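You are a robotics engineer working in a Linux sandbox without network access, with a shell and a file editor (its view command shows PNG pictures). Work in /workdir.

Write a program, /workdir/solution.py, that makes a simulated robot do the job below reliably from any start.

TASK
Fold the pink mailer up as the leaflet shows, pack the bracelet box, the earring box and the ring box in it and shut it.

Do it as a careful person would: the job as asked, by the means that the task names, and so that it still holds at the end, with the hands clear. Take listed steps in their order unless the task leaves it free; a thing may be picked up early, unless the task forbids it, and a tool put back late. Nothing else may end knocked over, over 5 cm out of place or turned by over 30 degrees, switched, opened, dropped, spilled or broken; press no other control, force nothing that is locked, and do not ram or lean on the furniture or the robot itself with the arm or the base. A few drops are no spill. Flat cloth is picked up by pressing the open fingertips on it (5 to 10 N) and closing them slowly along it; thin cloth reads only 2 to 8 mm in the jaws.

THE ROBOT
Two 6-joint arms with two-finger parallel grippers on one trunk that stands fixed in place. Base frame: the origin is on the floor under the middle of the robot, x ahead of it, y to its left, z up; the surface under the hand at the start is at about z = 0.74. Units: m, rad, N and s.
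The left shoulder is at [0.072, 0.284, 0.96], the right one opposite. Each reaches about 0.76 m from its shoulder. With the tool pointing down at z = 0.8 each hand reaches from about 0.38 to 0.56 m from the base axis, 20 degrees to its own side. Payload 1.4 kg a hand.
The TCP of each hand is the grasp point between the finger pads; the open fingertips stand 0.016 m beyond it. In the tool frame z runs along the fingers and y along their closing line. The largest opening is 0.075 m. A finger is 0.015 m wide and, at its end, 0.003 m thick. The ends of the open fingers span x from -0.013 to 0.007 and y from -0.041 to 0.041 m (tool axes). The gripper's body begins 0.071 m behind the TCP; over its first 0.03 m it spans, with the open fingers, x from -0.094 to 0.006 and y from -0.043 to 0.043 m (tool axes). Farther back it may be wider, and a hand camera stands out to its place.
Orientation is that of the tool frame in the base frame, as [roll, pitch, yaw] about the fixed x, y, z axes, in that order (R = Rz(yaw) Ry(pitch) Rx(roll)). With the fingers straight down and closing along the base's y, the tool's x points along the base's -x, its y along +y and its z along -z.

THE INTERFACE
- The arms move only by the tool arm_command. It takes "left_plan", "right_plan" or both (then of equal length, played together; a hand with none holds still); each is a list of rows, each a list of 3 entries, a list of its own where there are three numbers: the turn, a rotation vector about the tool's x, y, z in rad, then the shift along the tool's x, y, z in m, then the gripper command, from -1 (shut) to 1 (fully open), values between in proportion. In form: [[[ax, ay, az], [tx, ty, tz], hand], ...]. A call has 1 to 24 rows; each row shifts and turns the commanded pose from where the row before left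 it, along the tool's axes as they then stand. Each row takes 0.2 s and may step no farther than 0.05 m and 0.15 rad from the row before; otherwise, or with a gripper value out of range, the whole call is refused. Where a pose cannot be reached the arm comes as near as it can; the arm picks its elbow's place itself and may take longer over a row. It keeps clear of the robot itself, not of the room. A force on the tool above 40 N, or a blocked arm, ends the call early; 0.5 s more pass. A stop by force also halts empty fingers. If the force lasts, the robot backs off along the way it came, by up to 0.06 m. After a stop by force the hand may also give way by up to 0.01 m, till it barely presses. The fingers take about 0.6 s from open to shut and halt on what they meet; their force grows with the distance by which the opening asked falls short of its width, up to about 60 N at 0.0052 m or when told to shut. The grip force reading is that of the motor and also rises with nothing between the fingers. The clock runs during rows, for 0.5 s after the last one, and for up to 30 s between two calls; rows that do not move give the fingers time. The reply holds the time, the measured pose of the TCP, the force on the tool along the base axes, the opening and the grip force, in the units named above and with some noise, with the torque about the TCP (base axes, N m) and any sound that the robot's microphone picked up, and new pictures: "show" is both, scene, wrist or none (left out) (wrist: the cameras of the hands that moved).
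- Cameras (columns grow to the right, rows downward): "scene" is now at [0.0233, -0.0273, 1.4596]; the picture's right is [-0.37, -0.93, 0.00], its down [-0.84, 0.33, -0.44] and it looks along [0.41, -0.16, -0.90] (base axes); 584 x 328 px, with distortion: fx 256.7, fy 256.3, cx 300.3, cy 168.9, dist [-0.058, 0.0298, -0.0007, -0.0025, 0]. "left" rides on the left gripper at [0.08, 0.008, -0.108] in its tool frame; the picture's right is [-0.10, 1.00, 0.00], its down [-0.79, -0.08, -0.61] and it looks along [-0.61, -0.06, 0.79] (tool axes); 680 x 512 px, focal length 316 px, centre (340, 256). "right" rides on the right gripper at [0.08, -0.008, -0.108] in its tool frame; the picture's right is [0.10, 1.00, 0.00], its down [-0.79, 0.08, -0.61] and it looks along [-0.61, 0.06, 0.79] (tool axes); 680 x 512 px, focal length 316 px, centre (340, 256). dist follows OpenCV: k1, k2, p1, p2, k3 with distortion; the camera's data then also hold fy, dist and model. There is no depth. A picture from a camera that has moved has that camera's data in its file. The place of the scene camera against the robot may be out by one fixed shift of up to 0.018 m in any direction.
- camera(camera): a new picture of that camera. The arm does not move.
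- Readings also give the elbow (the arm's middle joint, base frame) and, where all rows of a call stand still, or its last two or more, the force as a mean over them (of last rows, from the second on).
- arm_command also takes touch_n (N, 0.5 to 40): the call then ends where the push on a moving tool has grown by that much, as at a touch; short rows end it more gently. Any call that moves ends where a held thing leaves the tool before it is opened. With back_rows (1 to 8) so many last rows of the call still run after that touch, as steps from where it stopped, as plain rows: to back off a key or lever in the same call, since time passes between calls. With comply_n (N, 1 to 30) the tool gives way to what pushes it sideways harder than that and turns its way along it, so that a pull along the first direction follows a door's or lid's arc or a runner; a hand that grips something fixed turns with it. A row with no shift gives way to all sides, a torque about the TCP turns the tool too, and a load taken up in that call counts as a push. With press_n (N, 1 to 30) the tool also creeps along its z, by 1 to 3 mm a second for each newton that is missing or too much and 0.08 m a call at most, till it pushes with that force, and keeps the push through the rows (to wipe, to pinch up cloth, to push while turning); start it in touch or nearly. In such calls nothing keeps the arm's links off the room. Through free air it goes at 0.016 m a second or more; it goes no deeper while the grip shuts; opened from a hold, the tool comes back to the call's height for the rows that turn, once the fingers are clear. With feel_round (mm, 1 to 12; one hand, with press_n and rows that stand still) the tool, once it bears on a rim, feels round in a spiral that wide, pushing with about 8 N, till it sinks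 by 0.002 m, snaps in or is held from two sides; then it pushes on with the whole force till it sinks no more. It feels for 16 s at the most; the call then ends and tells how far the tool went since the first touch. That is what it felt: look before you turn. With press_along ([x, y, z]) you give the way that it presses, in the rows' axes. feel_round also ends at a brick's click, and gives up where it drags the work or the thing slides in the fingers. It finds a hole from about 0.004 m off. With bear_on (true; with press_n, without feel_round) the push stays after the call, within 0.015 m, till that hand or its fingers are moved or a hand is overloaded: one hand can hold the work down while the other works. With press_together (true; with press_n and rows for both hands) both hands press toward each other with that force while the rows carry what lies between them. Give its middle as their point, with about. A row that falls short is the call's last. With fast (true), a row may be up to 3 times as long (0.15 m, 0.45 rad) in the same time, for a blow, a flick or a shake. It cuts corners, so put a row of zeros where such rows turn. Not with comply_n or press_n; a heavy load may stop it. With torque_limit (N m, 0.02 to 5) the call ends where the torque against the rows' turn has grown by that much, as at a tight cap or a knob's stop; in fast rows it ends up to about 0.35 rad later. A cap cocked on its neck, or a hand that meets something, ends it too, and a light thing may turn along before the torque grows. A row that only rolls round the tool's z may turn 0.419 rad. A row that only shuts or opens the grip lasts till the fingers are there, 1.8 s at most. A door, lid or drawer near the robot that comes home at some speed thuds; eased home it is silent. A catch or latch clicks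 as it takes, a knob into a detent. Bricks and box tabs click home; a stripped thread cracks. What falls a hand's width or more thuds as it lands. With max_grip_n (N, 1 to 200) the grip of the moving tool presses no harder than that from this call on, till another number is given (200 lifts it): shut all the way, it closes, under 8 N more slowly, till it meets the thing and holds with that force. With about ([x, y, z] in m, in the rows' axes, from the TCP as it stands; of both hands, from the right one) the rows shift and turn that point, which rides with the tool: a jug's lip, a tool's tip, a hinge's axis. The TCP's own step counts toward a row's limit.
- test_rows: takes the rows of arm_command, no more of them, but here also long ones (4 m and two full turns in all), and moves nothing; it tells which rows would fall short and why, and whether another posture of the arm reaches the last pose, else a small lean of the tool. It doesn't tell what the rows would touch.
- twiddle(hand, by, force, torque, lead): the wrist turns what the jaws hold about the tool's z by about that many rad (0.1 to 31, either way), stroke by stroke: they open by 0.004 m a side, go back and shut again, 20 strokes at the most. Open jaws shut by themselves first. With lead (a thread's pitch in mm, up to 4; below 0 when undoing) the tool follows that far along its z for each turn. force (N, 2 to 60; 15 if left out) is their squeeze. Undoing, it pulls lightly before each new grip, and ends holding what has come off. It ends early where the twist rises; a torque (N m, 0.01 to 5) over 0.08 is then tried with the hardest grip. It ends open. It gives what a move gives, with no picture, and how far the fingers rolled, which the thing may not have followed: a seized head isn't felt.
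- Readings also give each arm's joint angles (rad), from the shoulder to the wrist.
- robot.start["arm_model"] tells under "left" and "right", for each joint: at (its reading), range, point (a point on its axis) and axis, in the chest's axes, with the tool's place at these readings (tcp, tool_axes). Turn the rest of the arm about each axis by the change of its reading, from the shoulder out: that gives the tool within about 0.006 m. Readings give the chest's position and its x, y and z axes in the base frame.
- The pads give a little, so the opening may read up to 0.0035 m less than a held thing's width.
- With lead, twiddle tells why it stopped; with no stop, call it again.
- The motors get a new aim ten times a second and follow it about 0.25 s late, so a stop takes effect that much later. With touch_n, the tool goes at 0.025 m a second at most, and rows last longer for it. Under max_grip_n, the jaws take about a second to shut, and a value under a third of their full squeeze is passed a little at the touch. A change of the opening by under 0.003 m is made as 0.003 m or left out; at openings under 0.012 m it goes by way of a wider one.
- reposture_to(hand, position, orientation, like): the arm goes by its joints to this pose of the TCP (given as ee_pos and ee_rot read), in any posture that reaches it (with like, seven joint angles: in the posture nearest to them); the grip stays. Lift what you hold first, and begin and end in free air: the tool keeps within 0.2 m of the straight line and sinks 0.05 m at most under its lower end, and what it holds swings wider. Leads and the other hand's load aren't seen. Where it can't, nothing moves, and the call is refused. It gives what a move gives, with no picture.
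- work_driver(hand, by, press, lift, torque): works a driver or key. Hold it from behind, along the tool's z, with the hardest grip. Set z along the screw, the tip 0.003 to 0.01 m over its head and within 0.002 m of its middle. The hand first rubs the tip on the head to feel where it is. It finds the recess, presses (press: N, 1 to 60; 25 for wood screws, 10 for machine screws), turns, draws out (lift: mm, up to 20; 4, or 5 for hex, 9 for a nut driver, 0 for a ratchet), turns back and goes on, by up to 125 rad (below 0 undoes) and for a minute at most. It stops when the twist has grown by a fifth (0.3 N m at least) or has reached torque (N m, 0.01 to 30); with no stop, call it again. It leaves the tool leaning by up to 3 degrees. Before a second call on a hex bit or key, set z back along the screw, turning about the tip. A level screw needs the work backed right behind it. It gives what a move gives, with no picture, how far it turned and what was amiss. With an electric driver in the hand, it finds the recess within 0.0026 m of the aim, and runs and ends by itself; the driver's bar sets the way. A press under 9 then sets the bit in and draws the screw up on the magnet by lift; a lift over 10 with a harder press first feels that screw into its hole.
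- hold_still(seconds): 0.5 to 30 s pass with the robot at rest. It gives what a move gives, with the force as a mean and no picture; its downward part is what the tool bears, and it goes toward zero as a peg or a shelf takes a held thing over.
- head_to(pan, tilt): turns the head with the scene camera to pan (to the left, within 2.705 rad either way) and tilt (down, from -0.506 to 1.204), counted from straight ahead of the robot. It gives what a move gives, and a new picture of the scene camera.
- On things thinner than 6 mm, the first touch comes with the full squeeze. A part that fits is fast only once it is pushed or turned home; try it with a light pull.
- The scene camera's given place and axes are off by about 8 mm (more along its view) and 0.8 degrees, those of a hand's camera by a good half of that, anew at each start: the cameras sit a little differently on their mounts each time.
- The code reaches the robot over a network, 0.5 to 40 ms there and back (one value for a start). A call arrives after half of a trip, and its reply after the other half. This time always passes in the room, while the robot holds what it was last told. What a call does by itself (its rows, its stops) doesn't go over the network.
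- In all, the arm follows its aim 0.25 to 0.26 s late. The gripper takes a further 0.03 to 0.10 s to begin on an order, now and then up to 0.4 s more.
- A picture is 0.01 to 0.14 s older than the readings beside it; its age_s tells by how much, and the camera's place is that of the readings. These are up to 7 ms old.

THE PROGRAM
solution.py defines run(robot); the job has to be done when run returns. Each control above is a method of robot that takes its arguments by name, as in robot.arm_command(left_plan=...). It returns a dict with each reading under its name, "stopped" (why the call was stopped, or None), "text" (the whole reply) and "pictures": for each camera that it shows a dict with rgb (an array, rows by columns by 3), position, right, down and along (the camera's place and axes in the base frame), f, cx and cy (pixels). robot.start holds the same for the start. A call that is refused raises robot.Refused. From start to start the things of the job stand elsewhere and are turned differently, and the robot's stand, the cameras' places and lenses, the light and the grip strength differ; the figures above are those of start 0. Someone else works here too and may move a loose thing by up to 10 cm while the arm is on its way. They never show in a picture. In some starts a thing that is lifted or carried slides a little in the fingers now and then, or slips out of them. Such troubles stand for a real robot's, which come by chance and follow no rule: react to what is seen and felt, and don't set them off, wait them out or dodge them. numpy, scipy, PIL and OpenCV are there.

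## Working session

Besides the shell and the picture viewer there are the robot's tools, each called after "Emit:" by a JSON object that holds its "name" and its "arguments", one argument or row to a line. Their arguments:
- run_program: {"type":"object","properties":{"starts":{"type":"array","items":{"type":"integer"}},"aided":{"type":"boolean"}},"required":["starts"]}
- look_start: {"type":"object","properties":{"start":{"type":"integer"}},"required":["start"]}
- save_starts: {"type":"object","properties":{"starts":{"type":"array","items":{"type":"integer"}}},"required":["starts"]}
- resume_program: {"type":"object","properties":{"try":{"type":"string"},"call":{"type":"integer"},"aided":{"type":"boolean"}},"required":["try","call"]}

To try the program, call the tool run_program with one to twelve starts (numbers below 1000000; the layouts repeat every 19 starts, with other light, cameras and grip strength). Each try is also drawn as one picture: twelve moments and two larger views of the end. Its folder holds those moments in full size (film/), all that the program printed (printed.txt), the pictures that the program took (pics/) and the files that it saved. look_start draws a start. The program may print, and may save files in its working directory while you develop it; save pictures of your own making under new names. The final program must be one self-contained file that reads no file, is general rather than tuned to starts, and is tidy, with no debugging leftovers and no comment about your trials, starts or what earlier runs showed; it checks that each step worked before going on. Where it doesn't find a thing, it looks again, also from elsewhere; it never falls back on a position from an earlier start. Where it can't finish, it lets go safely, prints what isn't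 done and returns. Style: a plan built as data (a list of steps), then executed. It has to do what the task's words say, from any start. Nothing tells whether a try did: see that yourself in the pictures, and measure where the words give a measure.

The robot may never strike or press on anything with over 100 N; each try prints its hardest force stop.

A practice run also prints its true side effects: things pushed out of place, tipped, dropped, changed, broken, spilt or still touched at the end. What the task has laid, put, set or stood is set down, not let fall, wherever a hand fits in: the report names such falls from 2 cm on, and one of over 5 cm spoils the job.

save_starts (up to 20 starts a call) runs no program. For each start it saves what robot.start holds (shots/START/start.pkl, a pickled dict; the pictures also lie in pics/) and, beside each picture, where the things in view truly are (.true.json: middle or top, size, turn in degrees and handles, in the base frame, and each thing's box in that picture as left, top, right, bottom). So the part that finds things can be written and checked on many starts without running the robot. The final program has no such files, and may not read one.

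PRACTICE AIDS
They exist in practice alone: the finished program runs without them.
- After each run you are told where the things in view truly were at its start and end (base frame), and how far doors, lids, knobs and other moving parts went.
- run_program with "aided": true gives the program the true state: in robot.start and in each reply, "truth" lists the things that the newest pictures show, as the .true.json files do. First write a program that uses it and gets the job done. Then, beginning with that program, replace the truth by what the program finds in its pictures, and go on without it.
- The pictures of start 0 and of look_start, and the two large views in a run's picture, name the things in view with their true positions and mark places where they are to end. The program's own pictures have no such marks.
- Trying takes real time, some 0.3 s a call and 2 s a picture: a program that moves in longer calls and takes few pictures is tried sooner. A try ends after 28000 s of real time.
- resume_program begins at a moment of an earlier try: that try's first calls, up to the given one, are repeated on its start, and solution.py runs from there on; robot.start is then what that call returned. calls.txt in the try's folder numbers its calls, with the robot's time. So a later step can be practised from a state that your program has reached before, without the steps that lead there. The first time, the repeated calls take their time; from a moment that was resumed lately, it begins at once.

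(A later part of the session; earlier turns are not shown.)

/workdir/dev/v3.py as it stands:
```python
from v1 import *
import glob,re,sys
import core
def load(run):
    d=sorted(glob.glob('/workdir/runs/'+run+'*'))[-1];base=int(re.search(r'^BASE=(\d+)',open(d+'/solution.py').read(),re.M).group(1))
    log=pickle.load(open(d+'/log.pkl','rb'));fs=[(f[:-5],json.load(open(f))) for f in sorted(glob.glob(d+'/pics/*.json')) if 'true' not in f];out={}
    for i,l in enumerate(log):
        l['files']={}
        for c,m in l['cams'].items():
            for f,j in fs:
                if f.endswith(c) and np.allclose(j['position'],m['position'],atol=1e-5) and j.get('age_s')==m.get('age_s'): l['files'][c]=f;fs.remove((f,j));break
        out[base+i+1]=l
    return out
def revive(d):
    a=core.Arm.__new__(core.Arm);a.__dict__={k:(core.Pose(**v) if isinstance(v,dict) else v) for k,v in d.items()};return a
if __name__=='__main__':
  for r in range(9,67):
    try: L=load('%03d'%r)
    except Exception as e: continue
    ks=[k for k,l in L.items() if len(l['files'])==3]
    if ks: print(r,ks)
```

```bash
cd /workdir/dev; for f in e30 e31 e32 e33 e34 e35 e36 e37 e38 e39; do echo "--- $f"; cat $f.py; done; echo; cat loc.py f3 mk.py; cat sim.py
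```

```text
--- e30
LOCAL=dict(mailer=(330,0,-10),rest={'right lid wing':17,'right inner wall':18,'left inner wall':18});VIEWS=((250,15),)
def run(robot):
    global SHOW
    SHOW='scene';g=Rig(robot);L,R=g.arms;g.track()
    g.quiet=True;front_crease(g,R,L);g.track();g.quiet=False;back_fold(g,R,L);g.quiet=True;ready(g,L,R);g.track()
    grasp_side(g,L);carry(g,on_table(400,0,0));release_side(g);ready(g,L);g.track()
    g.quiet=False;front_fold(g,R,L);g.quiet=True;unhold(g);ready(g,L,R);g.angle.update({'front wall':82,'back wall':80});g.track()
    for P,H in((R,L),(L,R)):
        hold(g,H,0,H.sign*45,aim(H.sign,100,95,27))
        g.quiet=False;ear_fold(g,P,H,'back',142);g.quiet=True;ready(g,P);unhold(g);g.track()
        ear_turn(g,P,H);unhold(g);ready(g,P,H);g.track()
--- e31
LOCAL=dict(mailer=(400,0,0),rest={'right lid wing':18,'back wall':79,'lid':-15,'front wall':83,'right inner wall':20,'left inner wall':20,'right front ear':85,'left front ear':85,'right back ear':85,'left back ear':85});VIEWS=((180,5),(270,5))
def run(robot):
    global SHOW
    g=Rig(robot);L,R=g.arms;g.angle={'back wall':70,'lid':-13,'front wall':83};P,H=R,L;s=P.sign
    Q=ry(-22)@DOWN;p=vec(-6,s*88,28)
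    if g.local:
        g.track();SHOW=None;g.quiet=True;side_raise(g,P,H);unhold(g);g.track();ear_press(g,H);side_fold(g,P)
        for F,D in((10,0),(25,0),(25,12)): g.go(P,(p,Q,TIP,0,(0,0,-D)),None,None,None,max_grip_n=F)
        g.quiet=False
    SHOW='both';p=vec(-6,s*89,28)
    g.go(P,(p,Q,TIP,0),None,(p,Q,TIP,15),None,None,max_grip_n=200,tag='fork',show=SHOW)
    Q=ry(-48)@DOWN;p=vec(24,s*89,26)
    g.go(P,(p,Q,TIP,15),None,step=8,tag='tilt',show=SHOW)
    PALM=vec(6,0,-62);at=lambda z:vec(-38,s*89,z)
    for z in(70,66,62,58):
        o=g.go(P,(at(z),Q,PALM,14),None,step=2,tag='z%d'%z,show=SHOW)
        if o['stopped'] or P.force[2]>9: break
    z=tip_at(g,P,PALM)[2]
    for F in(15,22,28,34):
        o=g.go(P,(at(z-1),Q,PALM,14,(0,0,-F)),None,None,tag='F%d'%F,show=SHOW)
        if o['stopped'] or P.force[2]>30: break
    g.go(P,(at(z-1),Q,PALM,0,(0,0,-F)),None,None,None,max_grip_n=10,tag='sq',show=SHOW)
    g.go(P,None,None,None,max_grip_n=25,tag='sq',show=SHOW)
--- e32
def run(robot):
    g=Rig(robot);L,R=g.arms;P,H=R,L;s=P.sign;SHOW='scene';g.track()
    Q=ry(-48)@DOWN;PALM=vec(6,0,-62);at=lambda z:vec(-38,s*89.5,z)
    def say(o):
        d={t['name'][12:]:t.get('now') for t in o.get('truth',[])};v=[d.get('right '+k,0) for k in('outer wall','wall top','inner wall')];print('   ',v,round(sum(v),1),o['right_width'],o['right_grip_force'])
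    say(g.go(P,(at(66),Q,PALM,0),None,None,None,max_grip_n=10,tag='sq',show=SHOW))
    p=tip_at(g,L)
    say(g.go(L,(p+(6,0,10),aim(1,260,90,40),TIP,0),(p+(8,0,25),None,TIP,0),(p+(0,30,80),None,TIP,0),tag='up',show='scene'));g.resync(L);g.track()
    for F in(12,20,28,36,44):
        o=g.go(P,(at(63),Q,PALM,0,(0,0,-F)),None,None,tag='F%d'%F,show=SHOW);say(o)
        if o['stopped'] or P.force[2]>31: break
    say(g.go(P,(at(68),Q,PALM,0),None,tag='ease',show=SHOW))
    say(g.go(P,(at(68),Q,PALM,40),None,None,max_grip_n=200,tag='open',show=SHOW))
    say(g.go(P,(at(150),Q,PALM,40),None,tag='up',show='both'))
--- e33
LOCAL=dict(mailer=(400,0,0),rest={'right lid wing':18,'back wall':79,'lid':-15,'front wall':83,'right inner wall':20,'left inner wall':20,'right front ear':85,'left front ear':85,'right back ear':85,'left back ear':85});VIEWS=((180,5),(270,5))
def run(robot):
    global SHOW
    g=Rig(robot);L,R=g.arms;g.angle={'back wall':70,'lid':-13,'front wall':83};g.track();SHOW='scene'
    side_raise(g,R,L);unhold(g);ear_press(g,L);side_close(g,R,lambda:ear_release(g,L));ready(g,L,R);g.track()
    side_raise(g,L,R);side_close(g,L);unhold(g);ready(g,L,R,show='both')
--- e34
LOCAL=dict(mailer=(426,-19,10),latched=('right',),rest={'right lid wing':18,'back wall':85,'lid':-15,'front wall':85,'right inner wall':95,'right outer wall':89,'right wall top':84,'left inner wall':20,'right front ear':90,'left front ear':85,'right back ear':90,'left back ear':85});VIEWS=((180,5),(270,5))
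def run(robot):
    global SHOW
    g=Rig(robot);L,R=g.arms;g.angle={'back wall':88,'lid':-13,'front wall':88};g.track();SHOW='scene'
    ready(g,L,R);g.track()
    side_raise(g,L,R);side_close(g,L);unhold(g);ready(g,L,R,show='both');g.track()
--- e35
LOCAL=dict(mailer=(425,-18,10),latched=('right','left'),rest={'right lid wing':14,'back wall':88,'lid':-15,'front wall':88,**{s+k:v for s in('left','right') for k,v in {' inner wall':95,' outer wall':89,' wall top':84,' front ear':90,' back ear':90}.items()}});VIEWS=((180,5),(270,5))
def run(robot):
    global SHOW
    g=Rig(robot);L,R=g.arms;g.angle={'lid':-16};SHOW='scene'
    g.track();ready(g,L,R);drag(g,R,on_table(380,0,0));ready(g,R);g.track()
    tuck_crease(g,R,L);wings_crease(g,R,L);g.track();lid_lower(g,L,R);lid_shut(g,R,L);ready(g,L,R,show='both');g.track();dwell(g)
--- e36
LOCAL=dict(mailer=(380,0,0),muf=.7,gsm=4e-7,latched=('right','left'),rest={'right lid wing':14,'back wall':88,'lid':-15,'front wall':88,**{s+k:v for s in('left','right') for k,v in {' inner wall':95,' outer wall':89,' wall top':84,' front ear':90,' back ear':90}.items()}});VIEWS=((180,5),(270,5))
def run(robot):
    global SHOW
    g=Rig(robot);L,R=g.arms;g.angle={'lid':-16};SHOW='scene'
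    if g.local: g.track();ready(g,L,R);g.quiet=True;tuck_crease(g,R,L);g.quiet=False
    g.angle['right lid wing']=14
    wing_fold(g,R,LU);g.go(R,*unstaple(R,LU),tag='un');off=wall_grip(g,R)
    g.go(L,wing_grip(L,LU,0,30,r=-14),wing_grip(L,LU,0,30,100,r=-14),tag='let');wing_fold(g,L,LU);off();lid_lower(g,L,LU)
    g.angle['tuck flap']=99;lid_shut(g,L,R);ready(g,L,R,show='both');g.track();dwell(g)
--- e37
LOCAL=dict(mailer=(380,0,0),muf=.7,gsm=4e-7,latched=('right','left'),rest={'right lid wing':14,'back wall':88,'lid':-15,'front wall':88,**{s+k:v for s in('left','right') for k,v in {' inner wall':95,' outer wall':89,' wall top':84,' front ear':90,' back ear':90}.items()}});VIEWS=((180,5),(270,5))
def run(robot):
    global SHOW
    g=Rig(robot);L,R=g.arms;g.angle={'lid':-16};SHOW='scene'
    if g.local: g.track();ready(g,L,R);g.quiet=True;tuck_crease(g,R,L);g.quiet=False
    g.angle['right lid wing']=14
    wings_crease(g,R,L);g.track();lid_lower(g,L,R)
    g.angle['tuck flap']=99;lid_shut(g,R,L);ready(g,L,R,show='both');g.track();dwell(g)
--- e38
LOCAL=dict(mailer=(380,0,0),muf=.4,gsm=4e-7,latched=('right','left'),rest={'right lid wing':14,'back wall':88,'lid':-15,'front wall':88,**{s+k:v for s in('left','right') for k,v in {' inner wall':95,' outer wall':89,' wall top':84,' front ear':90,' back ear':90}.items()}});VIEWS=((180,5),(270,5))
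def run(robot):
    global SHOW
    g=Rig(robot);L,R=g.arms;g.angle={'lid':-16};SHOW='scene'
    if g.local: g.track()
    if g.local: ready(g,L,R)
    g.angle['right lid wing']=14
    if g.local: lid_hold(g,L);wing_crease(g,R)
    tuck_crease(g,R);off=backstop(g,R);wing_turn(g,L);off();g.angle['tuck flap']=g.angle.get('tuck flap',60) if not g.local else 60
    tuck_take(g,R,L);lid_close(g,L,R);ready(g,L,R,show='both');g.track();dwell(g)
--- e39
def run(robot):
    global SHOW
    g=Rig(robot);L,R=g.arms;SHOW='scene';P=R
    g.call('hold_still',seconds=30);g.look(track=False);g.call('hold_still',seconds=30);g.look(track=False)
    g.go(P,wing_grip(P,LU,90),wing_grip(P,LU,72),wing_grip(P,LU,72,40),wing_grip(P,LU,72,40,60),max_grip_n=200,tag='back',show=SHOW)
    g.call('hold_still',seconds=5);g.look(track=False)

#!/usr/bin/env python3
# loc.py exp.py [key=value ...]: run an experiment on my own model
import sys,os,time,numpy as np
from sim import *
src=open('core.py').read()+open('panels.py').read()+open('devlib.py').read()+open('folds.py').read()+'STATE=None\nBASE=0\n'+open(sys.argv[1]).read()
G={};exec(compile(src,'exp','exec'),G);G['Arm'].SAG=np.zeros(6)
kw=dict(G.get('LOCAL',{}));views=G.get('VIEWS',((200,30),))
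for a in sys.argv[2:]:
    k,v=a.split('=',1)
    if k.isupper(): G[k]=eval(v)
    else: kw[k]=eval(v)
os.chdir('/tmp');t=time.time();r=Sim(**kw)
try: G['run'](r)
finally:
    if r.shots: r.picture(G.get('VIEWS',views))
    print('end',G['angles'](r.reply()),'sim %.0fs real %.0fs'%(r.d.time,time.time()-t))
#!/bin/bash
sed -E 's/[LR](be|fe|i|o|t)=[0-9]* //g; s/ [bf]=[0-9]*//g; s/[lr][bf]e~[lr][oi]w:[0-9]* *//g; s/base~[lr][bf]e:[0-9]* *//g; s/[lr][bf]e~[lr]wt:[0-9]* *//g' | ./flt ${1:-260}
#!/usr/bin/env python3
# mk.py exp.py [run call]
import sys,glob,pickle,base64,re,py_compile
src=open('core.py').read()+open('panels.py').read()+open('devlib.py').read()+open('folds.py').read()
state='STATE=None\nBASE=0\n'
if len(sys.argv)>2:
    d=sorted(glob.glob('/workdir/runs/'+sys.argv[2]+'*'))[-1];n=int(sys.argv[3])
    log=pickle.load(open(d+'/log.pkl','rb'));base=int(re.search(r'^BASE=(\d+)',open(d+'/solution.py').read(),re.M).group(1))
    st=log[n-base-1]['state']
    src=src.replace("""[Arm(k,robot.start) for k in('left','right')] if STATE is None else pickle.loads(base64.b64decode(STATE))[0]""","""[revive(d) for d in pickle.loads(base64.b64decode(STATE))[0]]""").replace("s.mailer=pickle.loads(base64.b64decode(STATE))[1]","s.mailer=Pose(**pickle.loads(base64.b64decode(STATE))[1])")
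    state='STATE=%r\nBASE=%d\ndef revive(d):\n    a=Arm.__new__(Arm);a.__dict__={k:(Pose(**v) if isinstance(v,dict) else v) for k,v in d.items()};return a\n'%(base64.b64encode(pickle.dumps(st)),n)
    print(d.split('/')[-1],n)
open('../solution.py','w').write(src+state+open(sys.argv[1]).read());py_compile.compile('../solution.py',doraise=True)
# my own rough model of the robot and the blank, for planning
import mujoco,pickle,numpy as np,cv2
from scipy.spatial import ConvexHull
from scipy.spatial.transform import Rotation as Rot
import core; from core import *
exec(open('/workdir/dev/panels.py').read())
S=lambda a:' '.join('%.6g'%v for v in np.ravel(a))
def box(x0,x1,y0,y1,z0,z1): return np.array([(x,y,z) for x in(x0,x1) for y in(y0,y1) for z in(z0,z1)],float)
def rod(a,b,r):
    d=unit(b-a);u=unit(np.cross(d,(.3,.5,.8)));v=np.cross(d,u);t=np.linspace(0,2*np.pi,10)[:-1]
    ring=r*(np.outer(np.cos(t),u)+np.outer(np.sin(t),v));return np.r_[a+ring,b+ring]
def sl(z,x0,x1,t): return [(x,y,z) for x in(x0,x1) for y in(0,t)]
FING=[np.array(sl(16,-6,6,3)+sl(4,-13,6.5,5),float),np.array(sl(4,-13,6.5,5)+sl(-25,-41,7,12),float),np.array(sl(-25,-41,7,12)+sl(-45,-74,7,22)+sl(-62,-94,7,22),float)]
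STIFF={'front wall':20,'back wall':20,'lid':18,'tuck flap':10,'ear':6.0,'wing':6.5,'wall top':19}
PARTS=('body','motor','cam','wrist','wrist2','p1','m1','p2','m2')
class Refused(Exception): pass
class Sim:
    Refused=Refused
    def __init__(s,mailer=(380,0,0),rest={},muf=.8,muc=.5,err=0,seed=0,latched=(),neg=-170,boxes=(),upper={},top=14.5,hard=.03,gsm=6e-7):
        STIFF['wall top']=top;s.hard=hard
        st=pickle.load(open('/workdir/shots/13/start.pkl','rb'));s.start=st;s.rng=np.random.default_rng(seed);s.err=err
        core.Arm.SAG=np.zeros(6);s.arms={k:Arm(k,st) for k in('left','right')};meshes=[];s.shapes={}
        def geom(name,v,fr,col,ct=1,ca=1,mass=0,pr=0):
            meshes.append(f'<mesh name="{name}" vertex="{S(v/1e3)}"/>');s.shapes[name]=(v,ConvexHull(v).simplices,col)
            return f'<geom name="{name}" type="mesh" mesh="{name}" friction="{fr} .002 0" contype="{ct}" conaffinity="{ca}" mass="{mass}" priority="{pr}"/>'
        W='';act='';eq=''
        for k,a in s.arms.items():
            K=k[0].upper();ct,ca=(2,5) if k=='left' else (4,3);P=a.points;T=a.tool;col=(200,160,120) if k=='left' else (120,180,120)
            G=lambda n,v,fr=.6:geom(K+n,v,fr,col,ct,ca,pr=2)
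            cen=np.r_[(P[:4]+P[1:5])/2,[P[5],T@(-40,0,-100)]]
            for j in range(6):
                W+=f'<body name="{K}{j}" gravcomp="1"><inertial pos="{S(cen[j]/1e3)}" mass="{max(.2,a.MASSES[j])}" diaginertia=".002 .002 .002"/><joint name="{K}{j}" pos="{S(P[j]/1e3)}" axis="{S(a.axes[j])}" armature="{.03 if j<3 else .004}" damping="{(6,12,6,.9,.8,.4)[j]}" frictionloss="{(.3,.8,.35,.06,.05,.04)[j]}" solimpfriction=".99 .999 .001" solreffriction=".004 1"/>'
                act+=f'<position joint="{K}{j}" kp="{(100,250,100,20,17,10)[j]}"/>'
                if j==1: W+=G('upper',rod(P[1],P[2],38))
                if j==2: W+=G('fore',rod(P[2]+(P[3]-P[2])*.1,P[3],35))
                if j==3: W+=G('wrist',rod(P[3]-a.axes[3]*35,P[3]+a.axes[3]*35,32))+G('wrist2',rod(P[4]-a.axes[4]*10,P[4]+a.axes[4]*70,30))
            W+=G('body',T@box(-94,6,-47,47,-85,-62))+G('motor',T@rod(vec(-44,0,-85),vec(-44,0,-195),28))+G('cam',T@(box(-21,21,-21,21,-21,21)@ry(-37).T+(88,8*a.sign,-118)))+G('bar',T@rod(vec(-20,0,-140),vec(80,0,-140),7))
            for n,g in(('p',1),('m',-1)):
                W+=f'<body name="{K}{n}" gravcomp="1"><inertial pos="{S(T@(0,0,-40)/1e3)}" mass=".1" diaginertia="1e-4 1e-4 1e-4"/><joint name="{K}{n}" type="slide" axis="{S(T.rot[:,1]*g)}" range="0 .0375" armature=".5" damping="60" solreflimit=".004 1"/>'
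                W+=''.join(G(n+str(i),T@(f*(1,g,1)),muf) for i,f in enumerate(FING))+'</body>'
            act+=f'<position joint="{K}p" kp="40000" forcerange="-120 120"/>';eq+=f'<joint joint1="{K}p" joint2="{K}m" solref=".003 1" solimp=".99 .999 .001"/>'
            W+='</body>'*6
        def panel(n):
            par,c,u,o=PANELS[n];v=np.array([(x,y,z) for x,y in o for z in(0,3)]);area=ConvexHull(o).volume
            if n.endswith('ear'): v[:,0]=np.sign(v[:,0])*np.maximum(abs(v[:,0]),60.2)
            k=next((v_ for k_,v_ in STIFF.items() if n.endswith(k_)),12.3)*.0573
            j='<freejoint/>' if not par else f'<joint name="{n}" pos="{S(c/1e3)}" axis="{S(np.cross(u,UP))}" stiffness="{k}" damping="{k*.012}" frictionloss="{k*.01}" solimpfriction=".9999 .9999 .001" solreffriction=".004 1" armature="5e-5" range="{np.radians(neg)} 3" solreflimit=".004 1"/>'
            return f'<body name="{n}">'+j+geom(n,v,muc,(190,150,240),mass=area*gsm*(1.5 if not par else 1))+''.join(panel(m) for m in PANELS if PANELS[m][0]==n)+'</body>'
        W+=panel('base')+geom('table',box(180,900,-600,600,700,740),.65,(150,200,220),pr=1)
        for i,(sz,at) in enumerate(boxes): W+=f'<body pos="{S(np.array(at)/1e3)}"><freejoint/>'+geom('box%d'%i,box(*np.outer(sz,(-.5,.5)).ravel()),.5,(200,200,0),mass=.03)+'</body>'
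        ex=""+"".join(f'<exclude body1="base" body2="{d} inner wall"/>' for d in('left','right'))
        s.m=m=mujoco.MjModel.from_xml_string(f'<mujoco><compiler angle="radian"/><option timestep=".001" integrator="implicitfast" cone="elliptic" impratio="10"/><default><geom solref=".003 1" solimp=".97 .995 .001"/></default><asset>{"".join(meshes)}</asset><worldbody>{W}</worldbody><contact>{ex}</contact><equality>{eq}</equality><actuator>{act}</actuator></mujoco>')
        s.d=d=mujoco.MjData(m);s.d2=mujoco.MjData(m);s.names=[n for n in PANELS if n!='base'];s.hq=np.array([m.joint(n).qposadr[0] for n in s.names]);s.bq=m.jnt_qposadr[m.body('base').jntadr[0]]
        M=on_table(*mailer);d.qpos[s.bq:s.bq+7]=np.r_[M.at/1e3,Rot.from_matrix(M.rot).as_quat(scalar_first=True)]
        r0=np.array([rest.get(n,0) for n in s.names],float);d.qpos[s.hq]=np.radians(r0);s.hj=np.array([m.joint(n).id for n in s.names]);s.hd=m.jnt_dofadr[s.hj];s.k0=m.jnt_stiffness[s.hj].copy();s.c=np.where(r0>75,.65,.55);s.set=np.array([upper.get(n,r) for n,r in zip(s.names,r0)],float)/s.c;s.worn=abs(s.set);s.latched=set(latched);s.cmd={};s.shots=[];s.touch={};s.peak=np.zeros(len(s.hq));s.off={}
        for i,(k,a) in enumerate(s.arms.items()):
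            q=a.solve(Pose((250,a.sign*380,976),DOWN),a.joints)[0];s.cmd[k]=[a.chain(q)[0],q,75.];s.off[k]=s.rng.normal(size=6)*err*vec(.12,.1,.12,.15,.15,.3)
            d.qpos[8*i:8*i+8]=np.r_[np.radians(q-a.zero+s.off[k]),.0375,.0375];d.ctrl[7*i:7*i+7]=d.qpos[8*i:8*i+7]
        s.run(300);s.start=dict(st,**s.reply(),local=s);s.start['pictures']=st['pictures'];s.touch={}
    def run(s,n,goal=None):
        m,d=s.m,s.d
        if goal is not None: d.ctrl[6::7]=np.where(goal[6::7]>d.qpos[6:16:8],np.maximum(d.ctrl[6::7],d.qpos[6:16:8]),d.ctrl[6::7])
        c0=d.ctrl.copy();f=np.zeros(6)
        for i in range(0,n,10):
            if goal is not None:
                c=c0+(goal-c0)*(i+10)/n;c[6::7]=d.ctrl[6::7]+np.clip(goal[6::7]-d.ctrl[6::7],-.0007,.0007);d.ctrl[:]=c
            q=d.qpos[s.hq];y=.216;s.peak=np.maximum(s.peak,np.degrees(q))
            qd=np.degrees(q);s.set=np.where(qd-10.5>s.set,qd-10.5,np.where(qd+10.5<s.c*s.set*.5,(qd+10.5)/np.where(qd>-10.5,s.c*.5,1),s.set));s.worn=np.maximum(s.worn,abs(s.set));s.c=np.minimum(.65,s.c+.00012*((s.set>3)&(qd>s.set+5)))
            band=.6+.059*s.worn;kk=s.k0*(10.5+s.hard*s.worn)/(10.5+(1-s.c)*s.worn+2*band-1.2)
            m.qpos_spring[s.hq]=np.radians(s.c*s.set-np.sign(s.set)*(band-.6));m.jnt_stiffness[s.hj]=kk;m.dof_frictionloss[s.hd]=kk*np.radians(band)
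            for side in('left','right'):
                ix=[s.names.index(side+n) for n in(' outer wall',' wall top',' inner wall')]
                if side not in s.latched and q[ix[1]]+q[ix[2]]+q[ix[0]]>4.67 and q[ix[1]]>1.4: s.latched.add(side);s.heard='heard: click, click'
                if side in s.latched:
                    m.qpos_spring[s.hq[ix]]=np.radians([89.6,84,95.5])
                    for j in ix: m.joint(s.names[j]).stiffness=6;m.joint(s.names[j]).damping=.1
            mujoco.mj_step(m,d,10)
            if i%50==0:
                for j in range(d.ncon):
                    a,b=sorted((m.geom(d.contact[j].geom1).name,m.geom(d.contact[j].geom2).name))
                    if a=='table' or b=='table' and a[0] not in 'LR': continue
                    mujoco.mj_contactForce(m,d,j,f)
                    if f[0]>.3: s.touch[a,b]=max(s.touch.get((a,b),0),f[0])
    def reply(s):
        d=s.d;o=dict(stopped=None,text='',pictures={},time_s=d.time,dry2=1)
        for i,(k,a) in enumerate(s.arms.items()):
            q=np.degrees(d.qpos[8*i:8*i+6])+a.zero-s.off[k];T,P,A=a.chain(q);J=np.r_[np.cross(A,(T.at-P)/1e3).T,A.T]
            o.update({k+'_ee_pos':T.at/1e3,k+'_ee_rot':Rot.from_matrix(T.rot).as_euler('xyz'),k+'_joint angles':np.insert(np.radians(q),2,0),k+'_width':2*d.qpos[8*i+6],k+'_wrist_force':-np.linalg.solve(J.T,d.actuator_force[7*i:7*i+6])[:3],k+'_torque':-np.linalg.solve(J.T,d.actuator_force[7*i:7*i+6])[3:],k+'_grip_force':-d.actuator_force[7*i+6]/2})
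        R=d.body('base').xmat.reshape(3,3)
        o['truth']=[dict(name='pink mailer',centre=d.body('base').xpos.copy(),yaw=np.degrees(np.arctan2(R[1,0],R[0,0]))-90,tilt=np.degrees(np.arccos(min(1,R[2,2]))))]+[dict(name='pink mailer '+n,now=np.degrees(d.qpos[j]),pivot=d.xanchor[s.m.joint(n).id].copy()) for n,j in zip(s.names,s.hq)]
        return o
    def reposture_to(s,hand,position,orientation,like):
        T=Pose(1e3*np.array(position),Rot.from_euler('xyz',orientation).as_matrix());a=s.arms[hand];i=list(s.arms).index(hand);q=a.solve(T,s.cmd[hand][1])[0];s.cmd[hand][:2]=T,q
        goal=s.d.ctrl.copy();goal[7*i:7*i+6]=np.radians(q-a.zero+s.off[hand]);s.run(500,goal);return s.reply()
    bear={};heard=''
    def arm_command(s,show=None,max_grip_n=None,press_n=None,bear_on=False,**kw):
        s.bear={k:v for k,v in s.bear.items() if k+'_plan' not in kw}
        if press_n: s.bear.update({k:(press_n+2,s.cmd[k][0].rot@np.array(kw['press_along'])) for k in s.arms if k+'_plan' in kw})
        o=s.rows(show,max_grip_n,**kw)
        if press_n and not bear_on: s.bear={k:v for k,v in s.bear.items() if k+'_plan' not in kw}
        return o
    def rows(s,show,max_grip_n,**kw):
        n=max(len(kw.get(k+'_plan',[])) for k in s.arms);text=''
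        for r in range(n):
            goal=s.d.ctrl.copy();shut=False
            for i,(k,a) in enumerate(s.arms.items()):
                if k in s.bear:
                    s.cmd[k][0]=s.cmd[k][0].shifted(s.bear[k][1]*np.clip(.2*(s.bear[k][0]+s.reply()[k+'_wrist_force']@s.bear[k][1]),-4,4));s.cmd[k][1]=a.solve(*s.cmd[k][:2])[0];goal[7*i:7*i+6]=np.radians(s.cmd[k][1]-a.zero+s.off[k])
                if k+'_plan' in kw:
                    if max_grip_n and (s.cmd[k][2]>0 or 2*max_grip_n>-s.m.actuator_forcerange[7*i+6,0]): s.m.actuator_forcerange[7*i+6]=(-2*min(60,max_grip_n),120)
                    t,sh,g=kw[k+'_plan'][r];assert np.linalg.norm(t)<=.15 and np.linalg.norm(sh)<=.05
                    T=s.cmd[k][0]@Pose(1e3*np.array(sh),exp_rot(np.degrees(t)));q,e=a.solve(T,s.cmd[k][1]);w=(g+1)*37.5
                    shut|=w!=s.cmd[k][2] and np.linalg.norm(sh)<1e-5 and np.linalg.norm(t)<1e-4;s.cmd[k]=[T,q,w]
                    if e>2: text='out of reach'
                    goal[7*i:7*i+7]=np.r_[np.radians(q-a.zero+s.off[k]),(w if w else -5)/2e3]
            s.run(700 if shut else 200,goal)
            s.d2.qpos[:]=s.d.qpos;s.d2.qpos[:6]=goal[:6];s.d2.qpos[8:14]=goal[7:13];mujoco.mj_kinematics(s.m,s.d2)
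            for nm,(v,_,_) in s.shapes.items():
                if nm[0] in'LR' and nm[1:] not in('upper','fore'):
                    b=s.d2.body(s.m.geom(nm).bodyid[0]);w=v@b.xmat.reshape(3,3).T+b.xpos*1e3;cam=nm[1:] in('cam','bar');w=w[w[:,2]<(845 if cam else 890)]
                    if len(w) and w[:,0].min()<(156 if cam else 184): s.touch[nm,'KEEP']=max(s.touch.get((nm,'KEEP'),0),(156 if cam else 184)-w[:,0].min())
            near=min((1e3*mujoco.mj_geomDistance(s.m,s.d2,s.m.geom('L'+a).id,s.m.geom('R'+b).id,.03,None) or 30,a,b) for a in PARTS for b in PARTS)
            if near[0]<20: s.touch['L'+near[1],'R'+near[2]+'!']=max(s.touch.get(('L'+near[1],'R'+near[2]+'!'),0),20-near[0])
        s.run(400,goal);o=s.reply();o['text']=text+s.heard;s.heard=''
        if show: s.snap()
        return o
    def camera(s,camera): return s.reply()
    def hold_still(s,seconds): s.run(int(min(seconds,10)*1000));return s.reply()
    def head_to(s,**k): return s.reply()
    def contacts(s):
        ab=lambda n:n if n[0] in 'LR' else ''.join(w[0] for w in n.split()) if ' ' in n else n
        t=' '.join('%s~%s:%.0f'%(ab(a),ab(b),f) for (a,b),f in sorted(s.touch.items()));s.touch={};return t
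    def snap(s,tag=''):
        tri=[];d=s.d
        for n,(v,fs,col) in s.shapes.items():
            if n in('table','plate') or n[1:] in('upper','fore','wrist','wrist2'): continue
            b=d.body(s.m.geom(n).bodyid[0]);w=v@b.xmat.reshape(3,3).T+b.xpos*1e3;tri+=[(w[f],col) for f in fs]
        s.shots.append((tri,d.body('base').xpos*1e3))
    def picture(s,views=((200,30),),size=230,span=380,cols=6):
        ims=[];c=s.shots[0][1]+(0,0,70)
        for i,(tri,_) in enumerate(s.shots):
            col_=[]
            for az,el in views:
                e=rz(az)@ry(-el)@vec(1,0,0);r=unit(np.cross(UP,e));R=np.array([r,np.cross(r,e),e]);im=np.full((size,size,3),235,np.uint8);zb=np.full((size,size),-1e9)
                for w,col in tri:
                    p=(w-c)@R.T*size/span;p[:,:2]+=size/2;n=np.cross(p[1]-p[0],p[2]-p[0])
                    if abs(n[2])<1e-6: continue
                    mk=np.zeros((size,size),np.uint8);cv2.fillConvexPoly(mk,(p[:,:2]*16).astype(np.int32),1,shift=4);y,x=np.nonzero(mk)
                    z=np.clip(p[0,2]-(n[0]*(x-p[0,0])+n[1]*(y-p[0,1]))/n[2],p[:,2].min(),p[:,2].max());ok=z>zb[y,x];zb[y[ok],x[ok]]=z[ok]
                    im[y[ok],x[ok]]=np.array(col)*(.5+.5*abs(unit(n)@unit(vec(.4,-.6,.7))))
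                col_.append(im)
            im=np.vstack(col_);cv2.putText(im,str(i),(3,14),0,.5,(0,0,0),1);ims.append(im)
        cols=min(cols,len(ims));ims+=[ims[0]*0]*(-len(ims)%cols)
        cv2.imwrite('/tmp/a.png',np.vstack([np.hstack(ims[i:i+cols]) for i in range(0,len(ims),cols)]))
```

```bash
cd /workdir/dev; cat v5.py; cat panels.py; ls ../runs | tail -30; ls ../runs/066*; python -c "
import json;d=json.load(open('/workdir/shots/13/pics/000_scene.true.json'));
for t in d['things']: print(t)" | cut -c1-330
```

```text
from v3 import *
def truth_pose(T):
    d={t['name']:t for t in T}
    m=d['pink mailer'];A=[0];B=[complex(*m['centre'][:2])*1e3]
    for k,v in {'left outer wall':93.3j,'right outer wall':-93.3j,'front wall':-56.6,'back wall':56.6}.items():
        if 'pink mailer '+k in d: A.append(v);B.append(complex(*d['pink mailer '+k]['pivot'][:2])*1e3)
    a=np.array(A,complex);b=np.array(B);r=((b-b.mean())*(a-a.mean()).conj()).sum()+2e4*np.exp(1j*np.radians(m['yaw']+90));r/=abs(r);c=b.mean()-r*a.mean()
    return on_table(c.real,c.imag,np.degrees(np.angle(r)))
def pic(f):
    d=json.load(open(f+'.json'));d['rgb']=cv2.imread(f+'.png')[...,::-1].copy();return d
st=pickle.load(open('/workdir/shots/13/start.pkl','rb'));P=st['pictures']['scene'];M,_=mk();M.pose=truth_pose(json.load(open('/workdir/shots/13/pics/000_scene.true.json'))['things'])
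v=View(P,given_pose(P),(20,1.5));M.refine([v],(30,20,10,5,3,3),place_doubt=(.01,)*3);FIX=given_pose(P).inverse()@v.pose
def views(l):
    out=[]
    for c,f in l['files'].items():
        p=pic(f)
        if c=='scene': out.append(View(p,given_pose(p)@FIX,(1,.1)))
        else:
            a=revive(l['state'][0][c=='right']);q=a.camera(a.pose);out.append(View(p,Pose(q.at,q.rot),(1.5,.3)))
        out[-1].rgb=p['rgb']
    return out
def draw(M,V):
    ims=[]
    for v in V:
        im=v.rgb[...,::-1].copy();k=1
        e=M.edges(v,list(M.unfold(M.angles,M.pose).values()));px=e.pixels
        if im.shape[0]<400: im=cv2.resize(im[80:250,190:430],None,fx=2,fy=2,interpolation=cv2.INTER_CUBIC);px=(px-(189.5,79.5))*2
        ok=M.contrast(v,e,2)[0].max(1)>.5
        for p,o,k in zip(px,e.open,ok): cv2.circle(im,tuple(np.clip(p,-99,999).astype(int)),1,((0,255,0) if o else (255,255,0)) if k else (255,0,0),-1)
        ims.append(cv2.resize(im if im.shape[0]<400 else im[::-1,::-1],(452,340)))
    return np.hstack(ims)
if __name__=='__main__':
  ims=[]
  for r,k in((43,250),(58,286),(61,296),(62,335),(63,342)):
    L=load('%03d'%r);l=L[k];V=views(l);M,_=mk();G=truth_pose(l['truth']);A={}
    for j in sorted(L):
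        if j<=k: A.update({t['name'][12:]:t['now'] for t in L[j].get('truth',[]) if 'now' in t and L[j]['cams']})
    now={t['name'][12:]:t['now'] for t in l['truth'] if 'now' in t};rng=np.random.default_rng(r);t0=time.time()
    M.angles.update({n:a+rng.normal()*4 for n,a in A.items()});M.pose=G.nudged(vec(20,-25,0,0,0,6));f=M.search(V[[i for i,c in enumerate(l['files']) if c=='scene'][0]],150,np.arange(-20,21,5.))
    M.refine(V,(14,10,7,5,3,2),{n:5 for n in M.angles});s,mi=M.agreement(V)
    print(r,k,'%.2f'%f,err(M.pose,G),'ag %.2f'%(s/(s+mi)),' '.join('%s %.0f%+.0f'%(''.join(w[0] for w in n.split()),a,M.angles[n]-a) for n,a in now.items()),'%.1fs'%(time.time()-t0));ims.append(draw(M,V))
  cv2.imwrite('/tmp/a.png',np.vstack(ims[:4]))
# ---------------------------------------------------------------- the mailer's panels
# name: (parent, a point of its crease, the way it points when flat, outline when flat)
def sheet(x0, x1, y0, y1):
    return [(x0, y0), (x1, y0), (x1, y1), (x0, y1)]


def mailer_panels():
    ear = [(59.3, 89.8), (114.7, 89.8), (112.7, 117), (99, 141.5), (62, 141.5), (59.3, 138.5)]
    wing = [(120, 81.7), (219.7, 81.7), (201.6, 133.3), (165.8, 133.2), (153.6, 126.1), (140.4, 116.5),
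            (129.3, 105.7), (122.2, 94.4)]
    tuck = [(227.4, 77), (261.3, 77), (270.6, 73.6), (277.1, 67.7), (281.1, 58.6)]
    panels = {'base': (None, (0, 0), (1, 0), sheet(-56.6, 56.6, -93.3, 93.3)),
              'front wall': ('base', (-56.6, 0), (-1, 0), sheet(-116.8, -56.6, -89.8, 89.8)),
              'back wall': ('base', (56.6, 0), (1, 0), sheet(56.6, 117.5, -89.8, 89.8)),
              'lid': ('back wall', (117.5, 0), (1, 0), sheet(117.5, 227.4, -81.7, 81.7)),
              'tuck flap': ('lid', (227.4, 0), (1, 0), tuck + [(x, -y) for x, y in tuck[::-1]])}
    for side, s in (('left', 1), ('right', -1)):
        for name, parent, crease, outline in (
                ('front ear', 'front wall', (-87, 89.8), [(-x, y) for x, y in ear]),
                ('back ear', 'back wall', (87, 89.8), ear),
                ('lid wing', 'lid', (170, 81.7), wing),
                ('outer wall', 'base', (0, 93.3), sheet(-57.4, 57.4, 93.3, 154.3)),
                ('wall top', side + ' outer wall', (0, 154.3), sheet(-53.7, 53.7, 154.3, 161)),
                ('inner wall', side + ' wall top', (0, 161), [(-53.7, 161), (53.7, 161), (50.7, 218.8), (-50.7, 218.8)])):
            panels[side + ' ' + name] = (parent, (crease[0], s * crease[1]), (0, s), [(x, s * y) for x, y in outline])
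    return {name: (parent, vec(*crease, CARD / 2), vec(*way, 0), np.array(outline, float))
            for name, (parent, crease, way, outline) in panels.items()}


PANELS = mailer_panels()


def unfold(angles):
    """Each panel's pose in the mailer's frame, for these crease angles."""
    poses = {}
    for name, (parent, crease, way, _) in PANELS.items():
        rot = turn(np.cross(way, UP), angles.get(name, 0.0))
        poses[name] = poses[parent] @ Pose(crease - rot @ crease, rot) if parent else Pose((0, 0, 0), np.eye(3))
    return poses
037_start13
038_start13
039_start13
040_start13
041_start13
042_start13
043_start13
044_start13
045_start13
046_start13
047_start13
048_start13
049_start13
050_start13
051_start13
052_start13
053_start13
054_start13
055_start13
056_start13
057_start13
058_start13
059_start13
060_start13
061_start13
062_start13
063_start13
064_start13
065_start13
066_start13
calls.txt
film
film.png
log.pkl
pics
printed.txt
solution.py
{'name': 'pink mailer', 'centre': [0.421, 0.005, 0.741], 'size': [0.186, 0.113, 0.003], 'yaw': -97.0, 'tilt': 0, 'foot_top_z': [0.74, 0.743], 'box': [284, 147, 338, 179]}
{'name': 'bracelet box', 'centre': [0.419, -0.299, 0.749], 'size': [0.09, 0.045, 0.018], 'yaw': 132.0, 'tilt': 0, 'foot_top_z': [0.74, 0.758], 'box': [380, 155, 406, 176]}
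{'name': 'pink mailer inside', 'top': [0.425, 0.005, 0.743], 'size': [0.142, 0.086], 'yaw': -97.0}
{'name': 'earring box', 'centre': [0.318, -0.262, 0.749], 'size': [0.055, 0.04, 0.018], 'yaw': -94.0, 'tilt': 0, 'foot_top_z': [0.74, 0.758], 'box': [378, 182, 395, 196]}
{'name': 'ring box', 'centre': [0.395, 0.36, 0.75], 'size': [0.04, 0.04, 0.02], 'yaw': -80.0, 'tilt': 0, 'foot_top_z': [0.74, 0.76], 'box': [210, 157, 223, 170]}
{'name': 'pink mailer left front ear', 'centre': [0.35, 0.129, 0.741], 'handles': [[0.356, 0.148, 0.741]], 'moves': 'turns', 'axis': [0.99, -0.12, 0.0], 'pivot': [0.345, 0.105, 0.741], 'now': -0.0, 'shut_open': [90.0, 0.0], 'box': [268, 170, 284, 186]}
{'name': 'pink mailer right wall top', 'centre': [0.403, -0.152, 0.741], 'moves': 'turns', 'axis': [-0.99, 0.12, 0.0], 'pivot': [0.403, -0.148, 0.741], 'now': 0.0, 'shut_open': [90.0, 0.0], 'box': [351, 155, 355, 181]}
{'name': 'pink mailer right inner wall', 'centre': [0.399, -0.185, 0.741], 'handles': [[0.397, -0.207, 0.741]], 'moves': 'turns', 'axis': [-0.99, 0.12, 0.0], 'pivot': [0.403, -0.155, 0.741], 'now': 0.0, 'shut_open': [90.0, 0.0], 'box': [353, 155, 371, 182]}
{'name': 'pink mailer right outer wall', 'centre': [0.407, -0.118, 0.741], 'moves': 'turns', 'axis': [-0.99, 0.12, 0.0], 'pivot': [0.411, -0.088, 0.741], 'now': -0.0, 'shut_open': [90.0, 0.0], 'box': [334, 152, 354, 182]}
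{'name': 'pink mailer right front ear', 'centre': [0.323, -0.099, 0.741], 'handles': [[0.325, -0.119, 0.741]], 'moves': 'turns', 'axis': [-0.99, 0.12, 0.0], 'pivot': [0.324, -0.074, 0.741], 'now': -0.0, 'shut_open': [90.0, 0.0], 'box': [332, 179, 348, 194]}
{'name': 'pink mailer front wall', 'centre': [0.335, 0.015, 0.741], 'moves': 'turns', 'axis': [0.12, 0.99, 0.0], 'pivot': [0.365, 0.012, 0.741], 'now': 0.0, 'shut_open': [90.0, 0.0], 'box': [281, 171, 333, 194]}
{'name': 'pink mailer left outer wall', 'centre': [0.436, 0.128, 0.741], 'moves': 'turns', 'axis': [0.99, -0.12, 0.0], 'pivot': [0.432, 0.098, 0.741], 'now': -0.0, 'shut_open': [90.0, 0.0], 'box': [268, 143, 289, 171]}
{'name': 'pink mailer left wall top', 'centre': [0.44, 0.162, 0.741], 'moves': 'turns', 'axis': [0.99, -0.12, 0.0], 'pivot': [0.44, 0.158, 0.741], 'now': 0.0, 'shut_open': [90.0, 0.0], 'box': [270, 144, 274, 160]}
{'name': 'pink mailer right back ear', 'centre': [0.493, -0.119, 0.741], 'handles': [[0.487, -0.138, 0.741]], 'moves': 'turns', 'axis': [-0.99, 0.12, 0.0], 'pivot': [0.498, -0.094, 0.741], 'now': 0.0, 'shut_open': [90.0, 0.0], 'box': [337, 139, 351, 154]}
{'name': 'pink mailer left inner wall', 'centre': [0.444, 0.195, 0.741], 'handles': [[0.446, 0.217, 0.741]], 'moves': 'turns', 'axis': [0.99, -0.12, 0.0], 'pivot': [0.44, 0.165, 0.741], 'now': 0.0, 'shut_open': [90.0, 0.0], 'box': [252, 143, 273, 166]}
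{'name': 'pink mailer left back ear', 'centre': [0.52, 0.109, 0.741], 'handles': [[0.518, 0.129, 0.741]], 'moves': 'turns', 'axis': [0.99, -0.12, 0.0], 'pivot': [0.519, 0.084, 0.741], 'now': 0.0, 'shut_open': [90.0, 0.0], 'box': [278, 133, 290, 145]}
```

```bash
cd /workdir/dev; for f in e20 e21 e22 e23 e24 e25 e26 e27 e28 e29; do echo "--- $f"; grep -v ^LOCAL $f.py; done; grep -n "shifted" core.py | head -3; cat flt; cd ../runs; for r in 04[0-9]* 05[0-9]* 06*; do echo $r $(grep -E "^BASE=" $r/solution.py) $(tail -1 $r/calls.txt | cut -c1-40); done
```

```text
--- e20
def run(robot):
    g=Rig(robot);L,R=g.arms;g.track();g.quiet=True
    grasp_side(g,L);carry(g,on_table(320,0,-10));release_side(g);ready(g,L);g.track()
    wing_pinch(g,R);ready(g,R);g.track();g.quiet=False
    back_fold(g,R,L);unhold(g);g.quiet=True;ready(g,L,R);g.track()
    grasp_side(g,L);carry(g,on_table(400,0,0));release_side(g);ready(g,L);g.track();g.quiet=False
    front_fold(g,R,L);unhold(g);ready(g,L,R);g.track()
--- e21
def run(robot):
    g=Rig(robot);L,R=g.arms;g.track();g.quiet=True
    for i in range(3):
        wing_pinch(g,R);ready(g,R);g.track()
        if g.angle.get('right lid wing',0)>8 or PINCHED: break
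    g.quiet=False
    back_fold(g,R,L);unhold(g);g.quiet=True;ready(g,L,R);g.track()
    grasp_side(g,L);carry(g,on_table(400,0,0));release_side(g);ready(g,L);g.track();g.quiet=False
    front_fold(g,R,L);unhold(g);ready(g,L,R);g.track()
--- e22
def run(robot):
    g=Rig(robot);L,R=g.arms;g.track()
    front_crease(g,R,L);g.track();back_fold(g,R,L);g.quiet=True;ready(g,L,R);g.track()
    if g.angle.get('back wall',68)<40 and g.local: return
    grasp_side(g,L);carry(g,on_table(400,0,0));release_side(g);ready(g,L);g.track()
    front_fold(g,R,L);unhold(g);ready(g,L,R);g.angle.update({'front wall':67,'back wall':68});g.track()
--- e23
def run(robot):
    g=Rig(robot);L,R=g.arms;g.angle={'back wall':68,'lid':-13,'front wall':68};g.track()
    for P,H in((R,L),(L,R)):
        hold(g,H,0,H.sign*45,aim(H.sign,100,95,27))
        for end,top in(('back',148),('front',160)):
            ear_fold(g,P,H,end,top);g.quiet=True;ready(g,P);g.quiet=False
        unhold(g);g.quiet=True;ready(g,H);g.quiet=False;g.track()
--- e24
def run(robot):
    global SHOW
    g=Rig(robot);L,R=g.arms;g.angle={'back wall':66,'lid':-13,'front wall':68};g.track();P,H=R,L
    g.quiet=True;SHOW=None;side_raise(g,P,H);unhold(g);g.quiet=False;g.track();SHOW='both';ear_press(g,H);side_roll(g,P);side_finish(g,P);ear_release(g,H);ready(g,L,R,show='both');g.track()
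--- e25
def run(robot):
    g=Rig(robot);L,R=g.arms;g.angle={'back wall':59,'lid':-13,'front wall':52};g.track();P,H=R,L
    side_raise(g,P,H);side_close(g,P);unhold(g);ready(g,L,R,show='both');g.track()
--- e26
def run(robot):
    g=Rig(robot);L,R=g.arms;g.angle={'back wall':68,'lid':-13,'front wall':68};g.track()
    for P,H in((R,L),(L,R)):
        hold(g,H,0,H.sign*45,aim(H.sign,100,95,27))
        ear_fold(g,P,H,'back',142);g.quiet=True;ready(g,P);unhold(g);g.quiet=False;g.track()
        ear_turn(g,P,H);g.quiet=True;unhold(g);ready(g,P,H);g.quiet=False;g.track()
--- e27
def run(robot):
    g=Rig(robot);L,R=g.arms;g.track();P,H=R,L;s=P.sign;Y=s*32
    hold(g,H,FX,-s*HY,aim(-s,*HA),17)
    def T(a,f=1):
        F=f*moment(a,180,68)/48;R=aim(s,PC,135,40)
        p,_,_,_,n=against('front wall',{'front wall':a},(-56.6-48,Y),R,(0,0,F))
        return (p,R,TIP,0,n+vec(ip(a,100,1.5,125,-2,160,0),0,ip(a,110,0,125,-3))*f)
    p,S=T(55,0)[:2]
    g.go(P,(p+(-12,0,90),S,TIP,0),(p+(-5,0,0),S,TIP,0),tag='at')
    sweep(g,P,T,(60,130),8);unhold(g);ready(g,H)
    sweep(g,P,T,(130,142,150,158,166),4);sweep(g,P,lambda a:T(a,0),(166,120,70),15,'back',20)
    g.go(P,(T(65)[0]+(-15,s*30,60),None,TIP,0),tag='out',show=SHOW);g.track()
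--- e28
def run(robot):
    global SHOW
    g=Rig(robot);L,R=g.arms;g.angle={'back wall':70,'lid':-13,'front wall':83};g.track();P,H=R,L;s=P.sign
    SHOW='scene';side_raise(g,P,H);unhold(g);g.track();SHOW='both';ear_press(g,H);side_fold(g,P)
    Q=ry(-22)@DOWN;p=vec(-6,s*88,28)
    for F,D in((10,0),(25,0),(25,12),(25,22),(55,22)):
        if g.go(P,(p,Q,TIP,0,(0,0,-D)),None,None,None,max_grip_n=F,tag='sq%d %d'%(F,D),show=SHOW)['stopped']: break
--- e29
def run(robot):
    g=Rig(robot);L,R=g.arms;g.track();P,H=R,L;s=P.sign;Y=s*32
    hold(g,H,FX,-s*HY,aim(-s,*HA),17)
    def T(a,f=1):
        F=f*moment(a,180,68)/48;R=aim(s,PC,135,40)
        p,_,_,_,n=against('front wall',{'front wall':a},(-56.6-48,Y),R,(0,0,F))
        return (p,R,TIP,0,n+vec(ip(a,100,1.5,125,0),0,0)*f)
    p,S=T(55,0)[:2]
    g.go(P,(p+(-12,0,90),S,TIP,0),(p+(-5,0,0),S,TIP,0),tag='at')
    for wait in (0,0,0,10,30,60):
        g.go(P,*[T(a) for a in(70,90,110,125,136)],step=12,tag='fold',show='scene')
        for _ in range(0,wait,30): g.call('hold_still',seconds=min(30,wait))
        g.go(P,*[T(a,0) for a in(125,110,95,80,62)],step=12,tag='wait %d'%wait,show='scene')
73:    def shifted(self, by):
#!/bin/bash
sed -E 's/ w-?0//g; s/[LR][pm]0~base:[0-9]*//g; s/ M[0-9,-]* -?[0-9]* t0/&/; s/  +/ /g' | cut -c1-${1:-230}
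040_start13 BASE=146 186 339.6 s camera
041_start13 BASE=146 189 345.6 s camera
042_start13 BASE=189 234 430.7 s camera
043_start13 BASE=234 252 463.6 s camera
044_start13 BASE=189 238 445.2 s camera
045_start13 BASE=238 263 492.7 s camera
046_start13 BASE=238 271 508.6 s camera
047_start13 BASE=238 266 493.1 s arm_command
048_start13 BASE=238 259 487.1 s arm_command
049_start13 BASE=189 205 371.7 s camera
050_start13 BASE=189 209 486.6 s arm_command
051_start13 BASE=146 245 497.8 s camera
052_start13 BASE=245 265 539.3 s arm_command
053_start13 BASE=263 274 551.8 s arm_command
054_start13 BASE=267 275 553.0 s arm_command
055_start13 BASE=274 280 558.6 s arm_command
056_start13 BASE=275 286 570.4 s arm_command
057_start13 BASE=267 278 555.5 s arm_command
058_start13 BASE=245 287 583.6 s reposture_to
059_start13 BASE=245 290 595.2 s reposture_to
060_start13 BASE=245 277 557.9 s arm_command
061_start13 BASE=278 297 598.1 s camera
062_start13 BASE=297 340 713.0 s camera
063_start13 BASE=312 347 747.2 s camera
064_start13 BASE=304 337 702.6 s camera
065_start13 BASE=314 321 718.5 s camera
066_start13 BASE=313 345 741.4 s camera
```

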